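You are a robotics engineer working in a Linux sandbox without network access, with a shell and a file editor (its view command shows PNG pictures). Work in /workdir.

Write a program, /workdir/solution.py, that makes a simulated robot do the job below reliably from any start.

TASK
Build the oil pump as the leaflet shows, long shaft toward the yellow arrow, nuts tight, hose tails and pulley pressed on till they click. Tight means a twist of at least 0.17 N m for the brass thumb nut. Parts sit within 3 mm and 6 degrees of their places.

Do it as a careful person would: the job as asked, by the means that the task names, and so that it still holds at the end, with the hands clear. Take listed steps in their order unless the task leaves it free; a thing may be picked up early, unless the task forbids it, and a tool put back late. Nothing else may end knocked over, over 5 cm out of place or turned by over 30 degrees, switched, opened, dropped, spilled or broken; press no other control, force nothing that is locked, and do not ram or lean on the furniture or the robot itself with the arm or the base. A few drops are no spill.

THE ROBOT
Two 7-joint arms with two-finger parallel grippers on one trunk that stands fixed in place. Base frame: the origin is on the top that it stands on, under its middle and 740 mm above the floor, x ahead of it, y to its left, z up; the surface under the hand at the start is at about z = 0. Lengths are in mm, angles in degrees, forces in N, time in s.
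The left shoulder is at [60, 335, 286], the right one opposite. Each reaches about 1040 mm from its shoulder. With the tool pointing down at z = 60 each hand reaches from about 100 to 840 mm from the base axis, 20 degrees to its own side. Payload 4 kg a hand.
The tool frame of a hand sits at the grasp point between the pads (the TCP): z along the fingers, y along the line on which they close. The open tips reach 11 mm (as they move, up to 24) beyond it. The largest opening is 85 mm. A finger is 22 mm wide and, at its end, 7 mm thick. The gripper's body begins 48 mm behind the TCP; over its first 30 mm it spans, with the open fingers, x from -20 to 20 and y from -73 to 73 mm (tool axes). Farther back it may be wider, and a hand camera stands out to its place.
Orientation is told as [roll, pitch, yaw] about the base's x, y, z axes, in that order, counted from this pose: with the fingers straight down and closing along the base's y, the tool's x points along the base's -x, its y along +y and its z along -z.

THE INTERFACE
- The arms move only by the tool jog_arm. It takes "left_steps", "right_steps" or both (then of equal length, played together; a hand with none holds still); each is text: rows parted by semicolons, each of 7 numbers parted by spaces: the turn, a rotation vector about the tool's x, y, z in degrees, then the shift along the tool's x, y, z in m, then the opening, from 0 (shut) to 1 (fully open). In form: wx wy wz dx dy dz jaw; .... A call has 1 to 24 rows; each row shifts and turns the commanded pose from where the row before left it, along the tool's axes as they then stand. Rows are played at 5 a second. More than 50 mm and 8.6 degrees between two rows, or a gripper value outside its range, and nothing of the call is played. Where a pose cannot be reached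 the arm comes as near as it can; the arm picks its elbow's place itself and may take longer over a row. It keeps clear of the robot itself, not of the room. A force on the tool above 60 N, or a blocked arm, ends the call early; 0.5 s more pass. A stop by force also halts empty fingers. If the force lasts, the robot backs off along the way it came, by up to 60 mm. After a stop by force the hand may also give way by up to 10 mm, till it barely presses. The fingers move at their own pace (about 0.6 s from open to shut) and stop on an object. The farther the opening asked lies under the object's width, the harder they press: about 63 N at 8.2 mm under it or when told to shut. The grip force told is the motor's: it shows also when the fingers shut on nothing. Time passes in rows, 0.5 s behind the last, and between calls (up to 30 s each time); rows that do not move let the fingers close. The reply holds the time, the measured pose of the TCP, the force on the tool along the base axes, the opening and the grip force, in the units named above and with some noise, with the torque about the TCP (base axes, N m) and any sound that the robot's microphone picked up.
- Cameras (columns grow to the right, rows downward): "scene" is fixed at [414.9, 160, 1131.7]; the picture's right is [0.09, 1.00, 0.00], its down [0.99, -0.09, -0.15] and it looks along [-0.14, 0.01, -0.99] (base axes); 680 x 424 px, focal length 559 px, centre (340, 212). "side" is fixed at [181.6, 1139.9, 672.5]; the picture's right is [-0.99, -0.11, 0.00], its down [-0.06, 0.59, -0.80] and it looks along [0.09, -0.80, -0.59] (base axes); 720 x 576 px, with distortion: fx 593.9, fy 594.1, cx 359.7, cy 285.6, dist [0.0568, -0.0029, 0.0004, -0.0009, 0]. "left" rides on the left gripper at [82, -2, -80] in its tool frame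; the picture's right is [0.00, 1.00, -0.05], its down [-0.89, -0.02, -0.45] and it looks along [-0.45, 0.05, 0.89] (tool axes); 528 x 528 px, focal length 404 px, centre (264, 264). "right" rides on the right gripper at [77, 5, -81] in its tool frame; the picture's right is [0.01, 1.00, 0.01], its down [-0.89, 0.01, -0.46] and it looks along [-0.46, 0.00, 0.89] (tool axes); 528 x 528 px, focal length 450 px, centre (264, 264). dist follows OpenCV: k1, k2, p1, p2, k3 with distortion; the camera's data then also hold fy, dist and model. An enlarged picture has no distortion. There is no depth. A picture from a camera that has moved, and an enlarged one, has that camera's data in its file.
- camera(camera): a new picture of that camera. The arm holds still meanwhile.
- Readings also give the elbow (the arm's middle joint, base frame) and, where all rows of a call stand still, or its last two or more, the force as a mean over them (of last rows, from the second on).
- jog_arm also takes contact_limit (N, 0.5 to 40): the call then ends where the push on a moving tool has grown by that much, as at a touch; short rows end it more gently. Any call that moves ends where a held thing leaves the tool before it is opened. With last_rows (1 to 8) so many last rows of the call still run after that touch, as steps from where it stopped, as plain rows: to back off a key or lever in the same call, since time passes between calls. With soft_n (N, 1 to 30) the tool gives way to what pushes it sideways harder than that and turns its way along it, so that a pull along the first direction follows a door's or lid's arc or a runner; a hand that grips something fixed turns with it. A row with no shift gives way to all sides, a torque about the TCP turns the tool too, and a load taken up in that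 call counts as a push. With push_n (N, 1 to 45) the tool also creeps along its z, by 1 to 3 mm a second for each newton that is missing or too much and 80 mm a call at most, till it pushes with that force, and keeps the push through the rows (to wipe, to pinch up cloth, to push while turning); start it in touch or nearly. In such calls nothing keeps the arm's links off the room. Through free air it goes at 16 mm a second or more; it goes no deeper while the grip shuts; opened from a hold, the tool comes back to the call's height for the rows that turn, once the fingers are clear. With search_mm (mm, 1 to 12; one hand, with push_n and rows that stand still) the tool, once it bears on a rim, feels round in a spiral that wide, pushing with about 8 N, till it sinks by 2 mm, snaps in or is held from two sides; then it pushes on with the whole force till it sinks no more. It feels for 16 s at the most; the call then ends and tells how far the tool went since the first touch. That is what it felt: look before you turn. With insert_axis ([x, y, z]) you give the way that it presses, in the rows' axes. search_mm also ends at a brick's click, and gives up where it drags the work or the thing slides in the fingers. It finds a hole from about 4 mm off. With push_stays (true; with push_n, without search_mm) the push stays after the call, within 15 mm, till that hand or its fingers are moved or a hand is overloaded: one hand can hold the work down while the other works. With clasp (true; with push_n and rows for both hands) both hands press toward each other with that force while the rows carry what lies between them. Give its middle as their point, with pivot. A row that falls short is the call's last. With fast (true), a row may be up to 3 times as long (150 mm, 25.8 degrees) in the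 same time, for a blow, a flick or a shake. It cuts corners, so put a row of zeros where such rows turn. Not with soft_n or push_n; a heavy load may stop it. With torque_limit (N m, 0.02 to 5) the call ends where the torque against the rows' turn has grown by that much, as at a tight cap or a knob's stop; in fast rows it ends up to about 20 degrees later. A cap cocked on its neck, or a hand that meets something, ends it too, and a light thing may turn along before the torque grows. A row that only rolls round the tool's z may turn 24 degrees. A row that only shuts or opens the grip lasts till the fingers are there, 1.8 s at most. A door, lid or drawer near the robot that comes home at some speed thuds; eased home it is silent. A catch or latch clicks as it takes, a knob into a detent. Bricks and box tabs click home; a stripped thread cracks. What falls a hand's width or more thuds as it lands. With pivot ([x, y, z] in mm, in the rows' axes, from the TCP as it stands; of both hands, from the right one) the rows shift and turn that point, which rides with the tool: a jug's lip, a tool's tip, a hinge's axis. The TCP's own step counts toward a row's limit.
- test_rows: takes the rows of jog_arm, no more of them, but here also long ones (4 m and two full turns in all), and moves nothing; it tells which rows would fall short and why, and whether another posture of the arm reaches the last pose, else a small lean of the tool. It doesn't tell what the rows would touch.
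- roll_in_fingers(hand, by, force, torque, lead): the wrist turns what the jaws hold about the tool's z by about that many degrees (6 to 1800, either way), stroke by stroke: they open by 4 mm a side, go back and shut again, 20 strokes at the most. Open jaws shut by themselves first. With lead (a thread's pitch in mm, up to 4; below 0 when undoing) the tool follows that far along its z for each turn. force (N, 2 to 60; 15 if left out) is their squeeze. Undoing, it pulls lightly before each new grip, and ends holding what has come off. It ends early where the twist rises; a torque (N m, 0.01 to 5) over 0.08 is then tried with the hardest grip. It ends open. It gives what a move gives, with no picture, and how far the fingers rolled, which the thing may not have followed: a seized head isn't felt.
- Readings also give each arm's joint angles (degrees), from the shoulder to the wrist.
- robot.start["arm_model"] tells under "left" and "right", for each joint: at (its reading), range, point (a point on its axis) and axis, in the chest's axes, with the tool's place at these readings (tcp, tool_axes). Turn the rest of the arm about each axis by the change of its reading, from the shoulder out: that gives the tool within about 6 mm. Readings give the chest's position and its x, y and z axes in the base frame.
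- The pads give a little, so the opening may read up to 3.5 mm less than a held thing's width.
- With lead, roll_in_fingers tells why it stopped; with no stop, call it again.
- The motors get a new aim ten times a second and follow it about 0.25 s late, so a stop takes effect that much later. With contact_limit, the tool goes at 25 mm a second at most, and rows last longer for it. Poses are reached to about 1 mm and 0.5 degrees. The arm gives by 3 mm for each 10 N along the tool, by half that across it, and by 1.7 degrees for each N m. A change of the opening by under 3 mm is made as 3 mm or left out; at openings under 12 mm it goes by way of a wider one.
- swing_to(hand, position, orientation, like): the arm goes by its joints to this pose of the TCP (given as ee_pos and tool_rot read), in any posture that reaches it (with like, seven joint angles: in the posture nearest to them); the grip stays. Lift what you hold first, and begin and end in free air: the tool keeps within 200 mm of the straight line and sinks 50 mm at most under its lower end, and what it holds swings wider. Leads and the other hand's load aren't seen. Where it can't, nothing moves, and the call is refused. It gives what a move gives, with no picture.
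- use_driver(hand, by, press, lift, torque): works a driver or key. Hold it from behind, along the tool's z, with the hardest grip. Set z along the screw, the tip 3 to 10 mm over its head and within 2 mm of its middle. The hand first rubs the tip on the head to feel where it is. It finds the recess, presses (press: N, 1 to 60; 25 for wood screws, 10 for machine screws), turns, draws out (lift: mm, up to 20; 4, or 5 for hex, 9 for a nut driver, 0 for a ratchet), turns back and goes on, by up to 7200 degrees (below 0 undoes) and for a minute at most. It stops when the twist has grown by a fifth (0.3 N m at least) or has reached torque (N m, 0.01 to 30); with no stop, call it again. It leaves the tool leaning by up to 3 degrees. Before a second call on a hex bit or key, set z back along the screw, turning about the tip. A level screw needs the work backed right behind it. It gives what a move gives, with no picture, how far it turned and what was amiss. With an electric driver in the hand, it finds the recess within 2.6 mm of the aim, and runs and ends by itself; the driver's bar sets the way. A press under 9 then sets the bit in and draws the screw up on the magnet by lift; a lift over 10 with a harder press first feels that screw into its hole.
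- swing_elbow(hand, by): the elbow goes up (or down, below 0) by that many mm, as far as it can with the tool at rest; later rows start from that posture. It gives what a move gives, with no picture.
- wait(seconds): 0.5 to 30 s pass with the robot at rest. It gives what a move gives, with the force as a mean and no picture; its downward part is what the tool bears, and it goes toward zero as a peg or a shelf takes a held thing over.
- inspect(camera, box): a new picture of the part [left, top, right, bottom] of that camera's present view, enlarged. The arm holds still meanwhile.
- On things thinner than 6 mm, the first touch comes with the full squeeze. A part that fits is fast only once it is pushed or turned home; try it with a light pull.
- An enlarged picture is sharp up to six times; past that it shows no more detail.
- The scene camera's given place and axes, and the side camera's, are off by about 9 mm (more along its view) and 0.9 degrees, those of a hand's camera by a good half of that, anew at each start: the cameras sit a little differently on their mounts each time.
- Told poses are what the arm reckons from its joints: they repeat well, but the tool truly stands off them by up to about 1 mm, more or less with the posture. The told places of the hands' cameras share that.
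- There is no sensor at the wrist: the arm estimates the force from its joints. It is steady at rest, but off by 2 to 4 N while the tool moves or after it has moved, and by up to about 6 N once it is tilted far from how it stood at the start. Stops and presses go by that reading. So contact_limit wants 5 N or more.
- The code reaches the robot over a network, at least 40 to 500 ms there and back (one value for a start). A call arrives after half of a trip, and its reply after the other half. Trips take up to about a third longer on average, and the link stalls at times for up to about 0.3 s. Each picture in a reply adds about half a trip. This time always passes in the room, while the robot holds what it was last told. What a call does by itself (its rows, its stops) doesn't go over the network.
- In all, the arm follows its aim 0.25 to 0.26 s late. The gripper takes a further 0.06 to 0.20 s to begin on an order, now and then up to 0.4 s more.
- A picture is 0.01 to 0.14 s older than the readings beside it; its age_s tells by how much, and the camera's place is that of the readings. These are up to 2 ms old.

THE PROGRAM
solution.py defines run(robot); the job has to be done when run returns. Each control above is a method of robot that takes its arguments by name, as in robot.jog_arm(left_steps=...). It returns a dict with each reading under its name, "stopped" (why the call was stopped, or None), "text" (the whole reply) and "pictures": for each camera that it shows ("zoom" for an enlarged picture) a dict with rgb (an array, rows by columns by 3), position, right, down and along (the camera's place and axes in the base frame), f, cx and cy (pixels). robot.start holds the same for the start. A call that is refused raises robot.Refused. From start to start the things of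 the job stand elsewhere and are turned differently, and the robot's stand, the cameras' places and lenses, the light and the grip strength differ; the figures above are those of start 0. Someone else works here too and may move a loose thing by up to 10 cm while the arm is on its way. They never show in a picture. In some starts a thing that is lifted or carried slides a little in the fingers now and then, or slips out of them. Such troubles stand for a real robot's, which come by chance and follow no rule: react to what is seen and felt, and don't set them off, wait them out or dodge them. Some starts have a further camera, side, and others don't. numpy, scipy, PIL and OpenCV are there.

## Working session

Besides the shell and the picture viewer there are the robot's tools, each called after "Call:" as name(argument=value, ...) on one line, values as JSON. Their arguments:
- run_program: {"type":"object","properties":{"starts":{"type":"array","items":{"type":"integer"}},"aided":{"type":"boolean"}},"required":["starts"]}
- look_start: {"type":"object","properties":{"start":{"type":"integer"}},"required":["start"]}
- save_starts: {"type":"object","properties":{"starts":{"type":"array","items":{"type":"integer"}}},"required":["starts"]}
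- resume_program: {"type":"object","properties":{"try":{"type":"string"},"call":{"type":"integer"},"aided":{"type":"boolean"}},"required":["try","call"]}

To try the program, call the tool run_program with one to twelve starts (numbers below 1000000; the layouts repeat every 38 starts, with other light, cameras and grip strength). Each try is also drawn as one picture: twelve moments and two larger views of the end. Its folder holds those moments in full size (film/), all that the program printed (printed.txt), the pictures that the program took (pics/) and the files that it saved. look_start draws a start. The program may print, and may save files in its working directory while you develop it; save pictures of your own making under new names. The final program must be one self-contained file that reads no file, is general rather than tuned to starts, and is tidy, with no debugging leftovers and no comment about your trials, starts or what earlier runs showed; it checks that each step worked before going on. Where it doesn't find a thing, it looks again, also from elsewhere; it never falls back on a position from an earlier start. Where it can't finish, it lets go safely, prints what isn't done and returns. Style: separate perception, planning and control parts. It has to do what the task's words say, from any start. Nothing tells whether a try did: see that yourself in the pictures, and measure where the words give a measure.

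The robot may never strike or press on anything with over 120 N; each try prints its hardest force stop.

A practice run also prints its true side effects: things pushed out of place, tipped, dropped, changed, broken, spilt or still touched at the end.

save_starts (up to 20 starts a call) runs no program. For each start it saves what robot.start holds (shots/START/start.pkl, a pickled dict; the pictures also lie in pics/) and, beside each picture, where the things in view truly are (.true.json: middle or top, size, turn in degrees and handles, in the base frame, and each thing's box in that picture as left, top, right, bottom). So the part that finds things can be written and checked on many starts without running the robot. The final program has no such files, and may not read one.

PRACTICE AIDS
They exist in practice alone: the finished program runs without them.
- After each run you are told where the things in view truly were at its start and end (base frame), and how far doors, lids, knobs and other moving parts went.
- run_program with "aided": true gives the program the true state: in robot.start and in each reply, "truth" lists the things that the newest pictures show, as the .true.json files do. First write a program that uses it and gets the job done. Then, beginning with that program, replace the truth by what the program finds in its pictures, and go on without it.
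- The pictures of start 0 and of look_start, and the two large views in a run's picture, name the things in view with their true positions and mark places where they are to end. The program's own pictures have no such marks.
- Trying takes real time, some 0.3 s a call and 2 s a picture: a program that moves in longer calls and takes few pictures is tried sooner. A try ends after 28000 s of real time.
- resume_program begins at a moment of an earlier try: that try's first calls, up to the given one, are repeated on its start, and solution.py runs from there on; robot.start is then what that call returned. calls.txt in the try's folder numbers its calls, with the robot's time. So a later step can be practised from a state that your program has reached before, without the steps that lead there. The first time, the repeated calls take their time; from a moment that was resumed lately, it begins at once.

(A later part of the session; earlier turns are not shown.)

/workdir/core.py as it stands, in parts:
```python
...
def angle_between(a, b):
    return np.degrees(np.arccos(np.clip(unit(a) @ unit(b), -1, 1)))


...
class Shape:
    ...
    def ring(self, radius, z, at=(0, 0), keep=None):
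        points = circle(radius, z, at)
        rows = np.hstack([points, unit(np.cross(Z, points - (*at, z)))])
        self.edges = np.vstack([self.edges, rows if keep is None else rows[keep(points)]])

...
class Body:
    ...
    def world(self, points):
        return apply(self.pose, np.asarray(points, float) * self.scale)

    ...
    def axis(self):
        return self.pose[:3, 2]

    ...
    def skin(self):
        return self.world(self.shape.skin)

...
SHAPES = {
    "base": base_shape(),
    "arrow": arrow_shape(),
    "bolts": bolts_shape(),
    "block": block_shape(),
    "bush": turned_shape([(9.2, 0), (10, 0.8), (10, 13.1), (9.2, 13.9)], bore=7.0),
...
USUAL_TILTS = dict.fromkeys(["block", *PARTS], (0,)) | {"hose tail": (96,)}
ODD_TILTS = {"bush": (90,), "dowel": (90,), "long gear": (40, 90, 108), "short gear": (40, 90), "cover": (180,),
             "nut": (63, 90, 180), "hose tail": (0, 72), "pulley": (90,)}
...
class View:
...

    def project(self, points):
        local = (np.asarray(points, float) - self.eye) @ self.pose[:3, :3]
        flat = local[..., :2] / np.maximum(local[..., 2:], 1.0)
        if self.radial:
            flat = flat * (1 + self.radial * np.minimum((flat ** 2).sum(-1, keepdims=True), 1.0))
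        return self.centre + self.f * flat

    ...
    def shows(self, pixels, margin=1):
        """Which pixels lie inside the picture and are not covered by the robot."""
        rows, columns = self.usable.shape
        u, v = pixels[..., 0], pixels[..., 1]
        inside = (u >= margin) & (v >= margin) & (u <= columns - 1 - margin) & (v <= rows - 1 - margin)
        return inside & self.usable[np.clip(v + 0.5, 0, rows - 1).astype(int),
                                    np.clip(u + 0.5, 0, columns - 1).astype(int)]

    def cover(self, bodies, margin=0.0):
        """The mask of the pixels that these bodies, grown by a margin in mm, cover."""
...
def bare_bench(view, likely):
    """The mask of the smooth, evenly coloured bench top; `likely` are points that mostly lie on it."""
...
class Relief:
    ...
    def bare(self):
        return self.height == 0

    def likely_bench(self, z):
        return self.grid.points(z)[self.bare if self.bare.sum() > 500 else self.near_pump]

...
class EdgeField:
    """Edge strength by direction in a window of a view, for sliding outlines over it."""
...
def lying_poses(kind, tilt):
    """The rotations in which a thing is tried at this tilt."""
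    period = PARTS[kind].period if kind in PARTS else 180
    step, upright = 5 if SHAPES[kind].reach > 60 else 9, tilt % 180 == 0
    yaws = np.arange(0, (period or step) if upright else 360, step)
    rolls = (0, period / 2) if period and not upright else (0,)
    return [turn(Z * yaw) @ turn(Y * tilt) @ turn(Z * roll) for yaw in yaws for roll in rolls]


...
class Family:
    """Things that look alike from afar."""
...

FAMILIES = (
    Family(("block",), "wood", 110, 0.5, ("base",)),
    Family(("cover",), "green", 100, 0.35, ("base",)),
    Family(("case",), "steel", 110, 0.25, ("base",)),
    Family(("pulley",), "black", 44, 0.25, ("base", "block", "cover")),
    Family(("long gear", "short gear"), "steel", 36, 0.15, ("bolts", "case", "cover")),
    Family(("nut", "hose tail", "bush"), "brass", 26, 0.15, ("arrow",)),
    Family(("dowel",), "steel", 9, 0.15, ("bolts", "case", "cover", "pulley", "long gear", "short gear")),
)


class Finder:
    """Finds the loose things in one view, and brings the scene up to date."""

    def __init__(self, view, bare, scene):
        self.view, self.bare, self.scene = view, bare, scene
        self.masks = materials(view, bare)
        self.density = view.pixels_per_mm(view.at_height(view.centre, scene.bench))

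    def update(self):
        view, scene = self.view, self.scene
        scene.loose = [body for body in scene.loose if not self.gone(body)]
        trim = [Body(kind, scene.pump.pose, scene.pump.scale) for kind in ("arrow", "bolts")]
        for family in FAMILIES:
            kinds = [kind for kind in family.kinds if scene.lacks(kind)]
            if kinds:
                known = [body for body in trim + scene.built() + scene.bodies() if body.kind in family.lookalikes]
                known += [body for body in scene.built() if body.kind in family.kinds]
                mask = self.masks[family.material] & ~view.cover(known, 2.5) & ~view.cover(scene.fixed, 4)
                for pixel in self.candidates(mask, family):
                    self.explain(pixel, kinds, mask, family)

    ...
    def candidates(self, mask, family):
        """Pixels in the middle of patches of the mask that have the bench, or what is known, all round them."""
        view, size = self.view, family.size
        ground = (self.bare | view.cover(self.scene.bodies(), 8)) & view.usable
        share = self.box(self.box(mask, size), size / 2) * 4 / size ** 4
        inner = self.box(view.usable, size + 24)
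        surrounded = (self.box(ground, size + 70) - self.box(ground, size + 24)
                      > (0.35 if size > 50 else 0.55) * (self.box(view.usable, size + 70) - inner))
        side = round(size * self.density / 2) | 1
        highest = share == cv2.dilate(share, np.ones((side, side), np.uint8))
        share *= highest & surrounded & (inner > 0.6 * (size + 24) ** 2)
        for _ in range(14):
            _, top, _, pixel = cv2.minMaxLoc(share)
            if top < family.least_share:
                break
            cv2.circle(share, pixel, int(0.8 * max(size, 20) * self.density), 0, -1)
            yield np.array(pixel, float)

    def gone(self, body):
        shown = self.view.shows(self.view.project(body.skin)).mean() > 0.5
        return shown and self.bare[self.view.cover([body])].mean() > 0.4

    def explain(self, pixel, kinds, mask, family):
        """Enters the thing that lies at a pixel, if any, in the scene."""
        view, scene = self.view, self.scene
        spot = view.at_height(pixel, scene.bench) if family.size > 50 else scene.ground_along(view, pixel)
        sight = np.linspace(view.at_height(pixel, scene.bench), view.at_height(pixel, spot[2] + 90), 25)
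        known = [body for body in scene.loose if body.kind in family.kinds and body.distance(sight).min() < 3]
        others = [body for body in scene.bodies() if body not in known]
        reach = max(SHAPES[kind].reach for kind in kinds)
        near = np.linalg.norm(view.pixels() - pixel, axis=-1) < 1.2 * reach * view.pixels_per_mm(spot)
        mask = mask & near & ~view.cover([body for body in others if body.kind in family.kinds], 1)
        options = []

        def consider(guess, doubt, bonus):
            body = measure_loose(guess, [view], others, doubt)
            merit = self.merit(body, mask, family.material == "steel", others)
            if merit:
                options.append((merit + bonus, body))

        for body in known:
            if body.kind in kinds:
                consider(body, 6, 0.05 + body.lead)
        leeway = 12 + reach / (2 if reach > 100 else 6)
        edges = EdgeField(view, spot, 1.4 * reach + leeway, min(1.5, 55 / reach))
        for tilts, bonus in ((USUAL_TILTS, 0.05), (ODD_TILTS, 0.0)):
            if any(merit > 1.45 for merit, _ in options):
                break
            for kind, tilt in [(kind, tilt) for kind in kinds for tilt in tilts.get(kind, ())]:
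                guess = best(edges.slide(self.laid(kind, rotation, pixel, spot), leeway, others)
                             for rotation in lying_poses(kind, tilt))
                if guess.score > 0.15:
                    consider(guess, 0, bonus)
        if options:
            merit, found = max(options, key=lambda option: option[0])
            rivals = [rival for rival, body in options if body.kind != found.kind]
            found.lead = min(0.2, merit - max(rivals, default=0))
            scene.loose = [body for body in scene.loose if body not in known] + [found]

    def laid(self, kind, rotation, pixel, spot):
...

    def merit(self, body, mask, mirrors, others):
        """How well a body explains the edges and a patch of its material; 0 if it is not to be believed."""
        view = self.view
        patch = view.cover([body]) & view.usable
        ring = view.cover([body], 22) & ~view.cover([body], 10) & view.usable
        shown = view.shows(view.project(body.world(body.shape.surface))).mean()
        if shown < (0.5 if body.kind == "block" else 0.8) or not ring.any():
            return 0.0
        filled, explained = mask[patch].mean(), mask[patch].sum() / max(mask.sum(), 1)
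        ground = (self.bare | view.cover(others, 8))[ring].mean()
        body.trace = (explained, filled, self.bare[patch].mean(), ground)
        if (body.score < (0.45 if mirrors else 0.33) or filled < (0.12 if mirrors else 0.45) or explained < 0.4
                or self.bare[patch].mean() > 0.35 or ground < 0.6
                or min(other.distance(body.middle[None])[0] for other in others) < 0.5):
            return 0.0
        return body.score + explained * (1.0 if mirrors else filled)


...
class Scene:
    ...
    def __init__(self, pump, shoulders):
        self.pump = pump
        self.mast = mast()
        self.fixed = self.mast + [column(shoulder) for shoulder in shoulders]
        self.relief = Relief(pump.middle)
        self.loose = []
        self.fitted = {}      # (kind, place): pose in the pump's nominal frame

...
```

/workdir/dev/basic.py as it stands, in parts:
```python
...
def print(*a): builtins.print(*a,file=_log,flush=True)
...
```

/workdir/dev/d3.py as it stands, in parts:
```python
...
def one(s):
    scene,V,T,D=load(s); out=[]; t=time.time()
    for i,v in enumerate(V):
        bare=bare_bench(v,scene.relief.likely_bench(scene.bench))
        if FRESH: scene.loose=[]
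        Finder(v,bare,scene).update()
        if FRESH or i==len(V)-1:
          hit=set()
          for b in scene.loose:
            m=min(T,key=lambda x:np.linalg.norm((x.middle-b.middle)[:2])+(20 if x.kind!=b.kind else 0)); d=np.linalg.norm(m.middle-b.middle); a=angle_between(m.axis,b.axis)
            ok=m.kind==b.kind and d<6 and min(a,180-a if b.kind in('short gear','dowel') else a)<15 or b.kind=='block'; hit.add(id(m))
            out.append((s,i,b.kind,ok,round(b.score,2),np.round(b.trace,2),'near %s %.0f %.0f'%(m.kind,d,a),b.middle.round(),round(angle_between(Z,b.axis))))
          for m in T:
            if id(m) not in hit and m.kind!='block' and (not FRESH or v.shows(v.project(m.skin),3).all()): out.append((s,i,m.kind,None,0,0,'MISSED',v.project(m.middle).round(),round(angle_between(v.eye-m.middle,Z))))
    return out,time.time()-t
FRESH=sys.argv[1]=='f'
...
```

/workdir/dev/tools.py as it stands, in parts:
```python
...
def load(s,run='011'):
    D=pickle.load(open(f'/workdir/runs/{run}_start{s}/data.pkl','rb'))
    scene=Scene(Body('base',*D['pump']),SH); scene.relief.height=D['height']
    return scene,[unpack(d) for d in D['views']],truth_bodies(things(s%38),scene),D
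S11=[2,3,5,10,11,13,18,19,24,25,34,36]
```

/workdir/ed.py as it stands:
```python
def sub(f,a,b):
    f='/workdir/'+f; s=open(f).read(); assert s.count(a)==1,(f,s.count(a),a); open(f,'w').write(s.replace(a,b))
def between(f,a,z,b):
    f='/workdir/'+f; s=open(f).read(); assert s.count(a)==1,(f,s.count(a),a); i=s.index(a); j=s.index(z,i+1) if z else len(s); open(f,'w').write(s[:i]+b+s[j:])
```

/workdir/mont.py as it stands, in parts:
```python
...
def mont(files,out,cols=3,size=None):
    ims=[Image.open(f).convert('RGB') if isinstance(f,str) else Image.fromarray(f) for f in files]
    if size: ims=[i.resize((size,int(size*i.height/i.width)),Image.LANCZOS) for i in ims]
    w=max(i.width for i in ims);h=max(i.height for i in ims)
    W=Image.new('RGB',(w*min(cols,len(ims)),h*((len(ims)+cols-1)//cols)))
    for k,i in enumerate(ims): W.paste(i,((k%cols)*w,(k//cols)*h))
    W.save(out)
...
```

View /workdir/v/a.png

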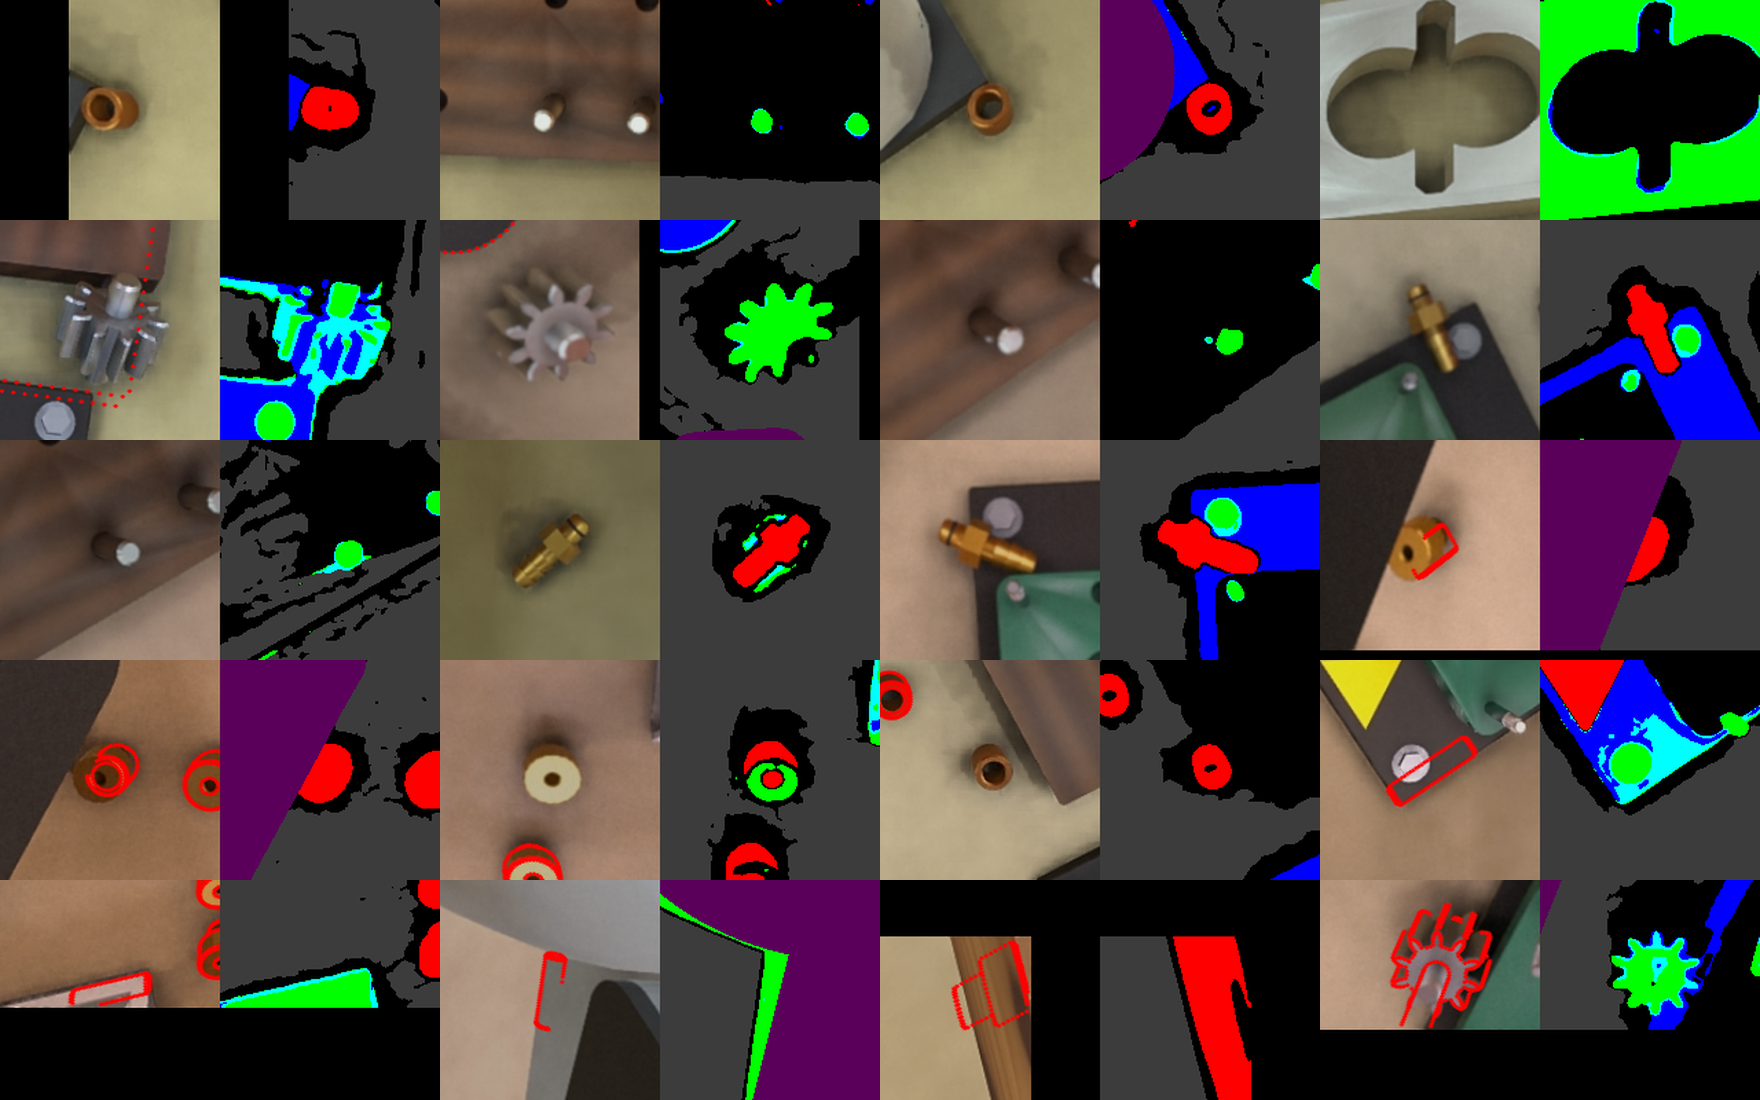

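```bash
cd /workdir && python3 - <<'EOF'
from ed import *
f='src/30_detect.py'
sub(f,'5 if SHAPES[kind].reach > 60 else 9','3 if SHAPES[kind].reach > 60 else 6')
sub(f,'''                mask = self.masks[family.material] & ~view.cover(known, 2.5) & ~view.cover(scene.fixed, 4)''','''                mask = self.masks[family.material] & ~view.cover(known, 2.5)''')
between(f,'FAMILIES = (','class Finder','''FAMILIES = (
    Family(("block",), "wood", 170, 0.2, ("robot", "base")),
    Family(("cover",), "green", 110, 0.3, ("base",)),
    Family(("case",), "steel", 130, 0.18, ("robot", "base")),
    Family(("pulley",), "black", 44, 0.25, ("robot", "base", "block", "cover")),
    Family(("long gear", "short gear"), "steel", 36, 0.15, ("robot", "bolts", "case", "cover")),
    Family(("nut", "hose tail", "bush"), "brass", 26, 0.15, ("arrow",)),
    Family(("dowel",), "steel", 9, 0.15,
           ("robot", "bolts", "case", "cover", "pulley", "long gear", "short gear", "nut", "hose tail", "bush")),
)


''')
sub(f,'''        edges = EdgeField(view, spot, 1.4 * reach + leeway, min(1.5, 55 / reach))
        for tilts, bonus in ((USUAL_TILTS, 0.05), (ODD_TILTS, 0.0)):
            if any(merit > 1.45 for merit, _ in options):
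                break''','''        edges = EdgeField(view if mirrors else view.marked(mask), spot, 1.4 * reach + leeway,
                          1.1 if reach < 60 else 40 / reach)
        for tilts, bonus in ((USUAL_TILTS, 0.05), (ODD_TILTS, 0.0)):
            if tilts is ODD_TILTS and (kinds == ["dowel"] and "dowel" not in scene.upset
                                       or any(merit > 1.45 for merit, _ in options)):
                break''')
sub(f,'''                if guess.score > 0.15:
                    consider(guess, 0, bonus)''','''                consider(guess, 0, bonus)''')
sub(f,'''        options = []
''','''        options, mirrors = [], family.material == "steel"
''')
sub(f,'family.material == "steel", others)','mirrors, others)')
sub(f,'''            scene.loose = [body for body in scene.loose if body not in known] + [found]
''','''            if self.shown(found) > (0.6 if family.size > 50 else 0.8):
                scene.loose = [body for body in scene.loose if body not in known] + [found]
''')
between(f,'    def gone(self','    def explain','''    def shown(self, body):
        return self.view.shows(self.view.project(body.world(body.shape.surface))).mean()

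    def gone(self, body):
        return self.shown(body) > 0.5 and self.bare[self.view.cover([body])].mean() > 0.4

''')
between(f,'        shown = view.shows(view.project(body.world','        filled, explained','''        if self.shown(body) < 0.3 or not ring.any():
            return 0.0
''')
sub(f,'''(body.score < (0.45 if mirrors else 0.33) or filled < (0.12 if mirrors else 0.45) or explained < 0.4
                or self.bare[patch].mean() > 0.35 or ground < 0.6''','''(body.score < (0.42 if mirrors else max(0.33, 0.95 - filled)) or filled < 0.1 or explained < 0.5
                or self.bare[patch].mean() > 0.35 or ground < 0.5''')
sub(f,'inner > 0.6 * (size + 24) ** 2','inner > 0.55 * (size + 24) ** 2')
sub('src/20_view.py','''    def project(self''','''    def marked(self, mask):
        """The same view with a mask's outline made plain."""
        other = copy.copy(self)
        other.rgb, other._smooth = self.rgb.copy(), {}
        other.rgb[mask, 2] = 255
        return other

    def project(self''')
sub('src/50_plan.py','''        self.fitted = {} ''','''        self.upset = set()    # kinds of which one may have fallen over
        self.fitted = {} ''')
sub('dev/d3.py',"and min(a,180-a if b.kind in('short gear','dowel') else a)<15","and abs(m.axis[2]-b.axis[2])<.15")
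sub('dev/d3.py',"if id(m) not in hit and m.kind!='block' and (not FRESH or v.shows(v.project(m.skin),3).all())","if id(m) not in hit and m.kind!='block' and (not FRESH or v.shows(v.project(m.skin),3).all() and angle_between(v.eye-m.middle,Z)<38)")
EOF
python3 build.py; cd dev; export OMP_NUM_THREADS=1; cat > d6.py <<'EOF'
from tools import *
import core
core.FAMILIES=core.FAMILIES[:1]
ims=[]
for s in S11:
    scene,V,T,D=load(s); d=[b for b in T if b.kind=='dowel']
    for i,v in enumerate(V):
        if not v.shows(v.project(np.array([b.middle for b in d])),20).all(): continue
        scene.loose=[]; bare=bare_bench(v,scene.relief.likely_bench(scene.bench)); F=Finder(v,bare,scene); j=F.merit; o=[]
        def J(b,*a): r=j(b,*a); o.append((round(b.score,2),str(np.round(getattr(b,'trace',0),2)),round(float(F.shown(b)),2))); return r
        F.merit=J; F.update()
        im=v.rgb.copy(); im[F.masks['wood'],2]=200; im[bare,1]=200; im[~v.usable]//=3
        for b in scene.loose: cv2.polylines(im,[v.project(b.skin[4:]).astype(np.int32)],True,(255,0,0),4)
        ims.append(im)
        if not scene.loose: print(len(ims),s,i,o)
mont(ims,'/workdir/v/a.png',7,270)
EOF
python3 d6.py
```

```text
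6 10 4 [(0.44, '[0.9  0.82 0.   0.86]', 0.59), (0.45, '[0.25 0.34 0.02 0.88]', 0.64), (0.37, '[0.88 0.98 0.   0.82]', 0.56)]
9 11 3 [(0.37, '[0.98 0.79 0.06 0.98]', 0.47)]
13 18 1 []
15 19 6 [(0.94, '[0.99 0.92 0.   0.89]', 0.51)]
17 24 4 [(0.68, '[1.   0.99 0.   0.81]', 0.52)]
24 36 6 [(0.72, '[0.98 0.91 0.   0.73]', 0.45)]
```

View /workdir/v/a.png

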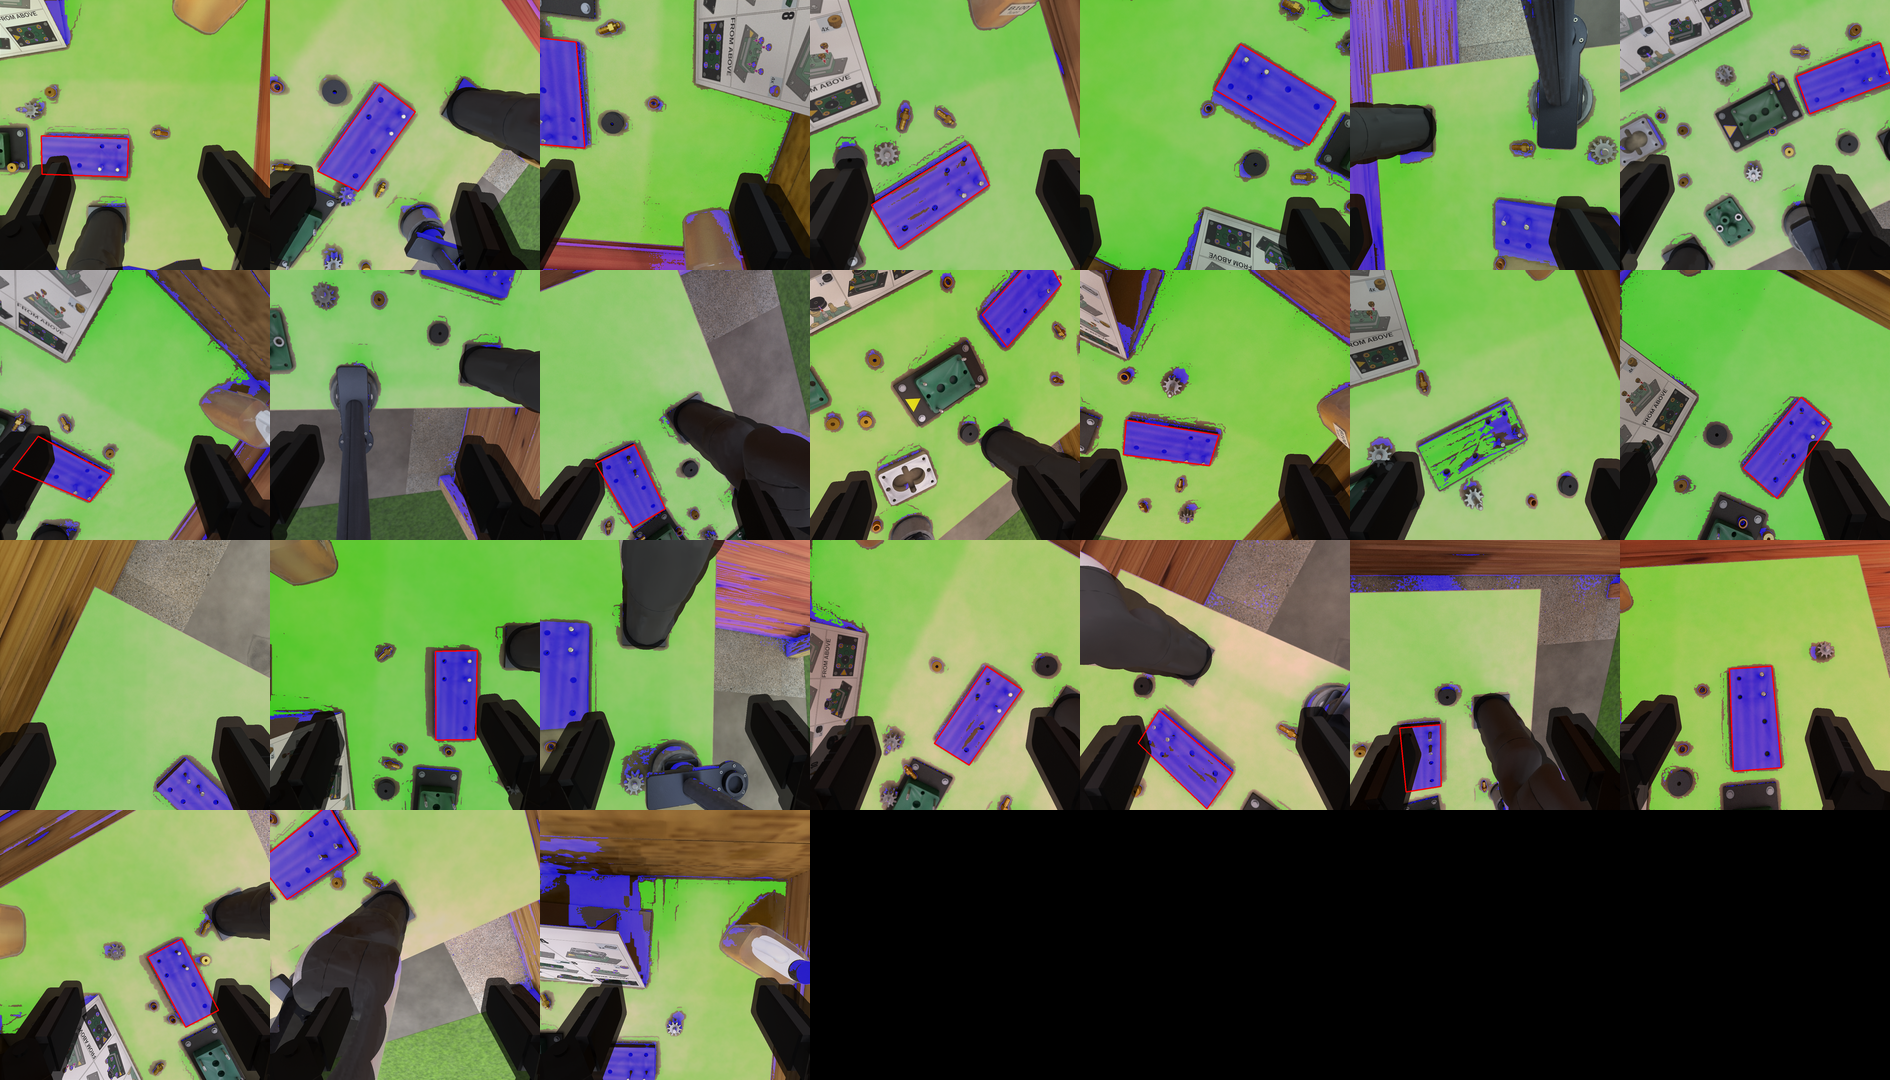

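```bash
cd /workdir && wc -l src/*.py dev/*.py
```

```text
   104 src/00_head.py
   170 src/10_shape.py
   261 src/15_parts.py
   174 src/20_view.py
    87 src/22_bench.py
   143 src/25_fit.py
    89 src/28_measure.py
   160 src/30_detect.py
    98 src/40_kin.py
    60 src/45_path.py
   288 src/50_plan.py
   129 src/60_arm.py
   129 src/70_cell.py
    19 dev/b1.py
    19 dev/b2.py
    38 dev/basic.py
    63 dev/collect.py
    71 dev/collect2.py
    16 dev/collect3.py
     5 dev/d1.py
    23 dev/d2.py
    26 dev/d3.py
    11 dev/d4.py
    19 dev/d5.py
    16 dev/d6.py
    97 dev/exp1.py
    18 dev/fake.py
    27 dev/log.py
    27 dev/m1.py
    17 dev/m2.py
    14 dev/m3.py
    64 dev/m4.py
    25 dev/m5.py
    12 dev/m6.py
    17 dev/p1.py
     5 dev/s1.py
     6 dev/s2.py
    64 dev/tools.py
  2611 total
```

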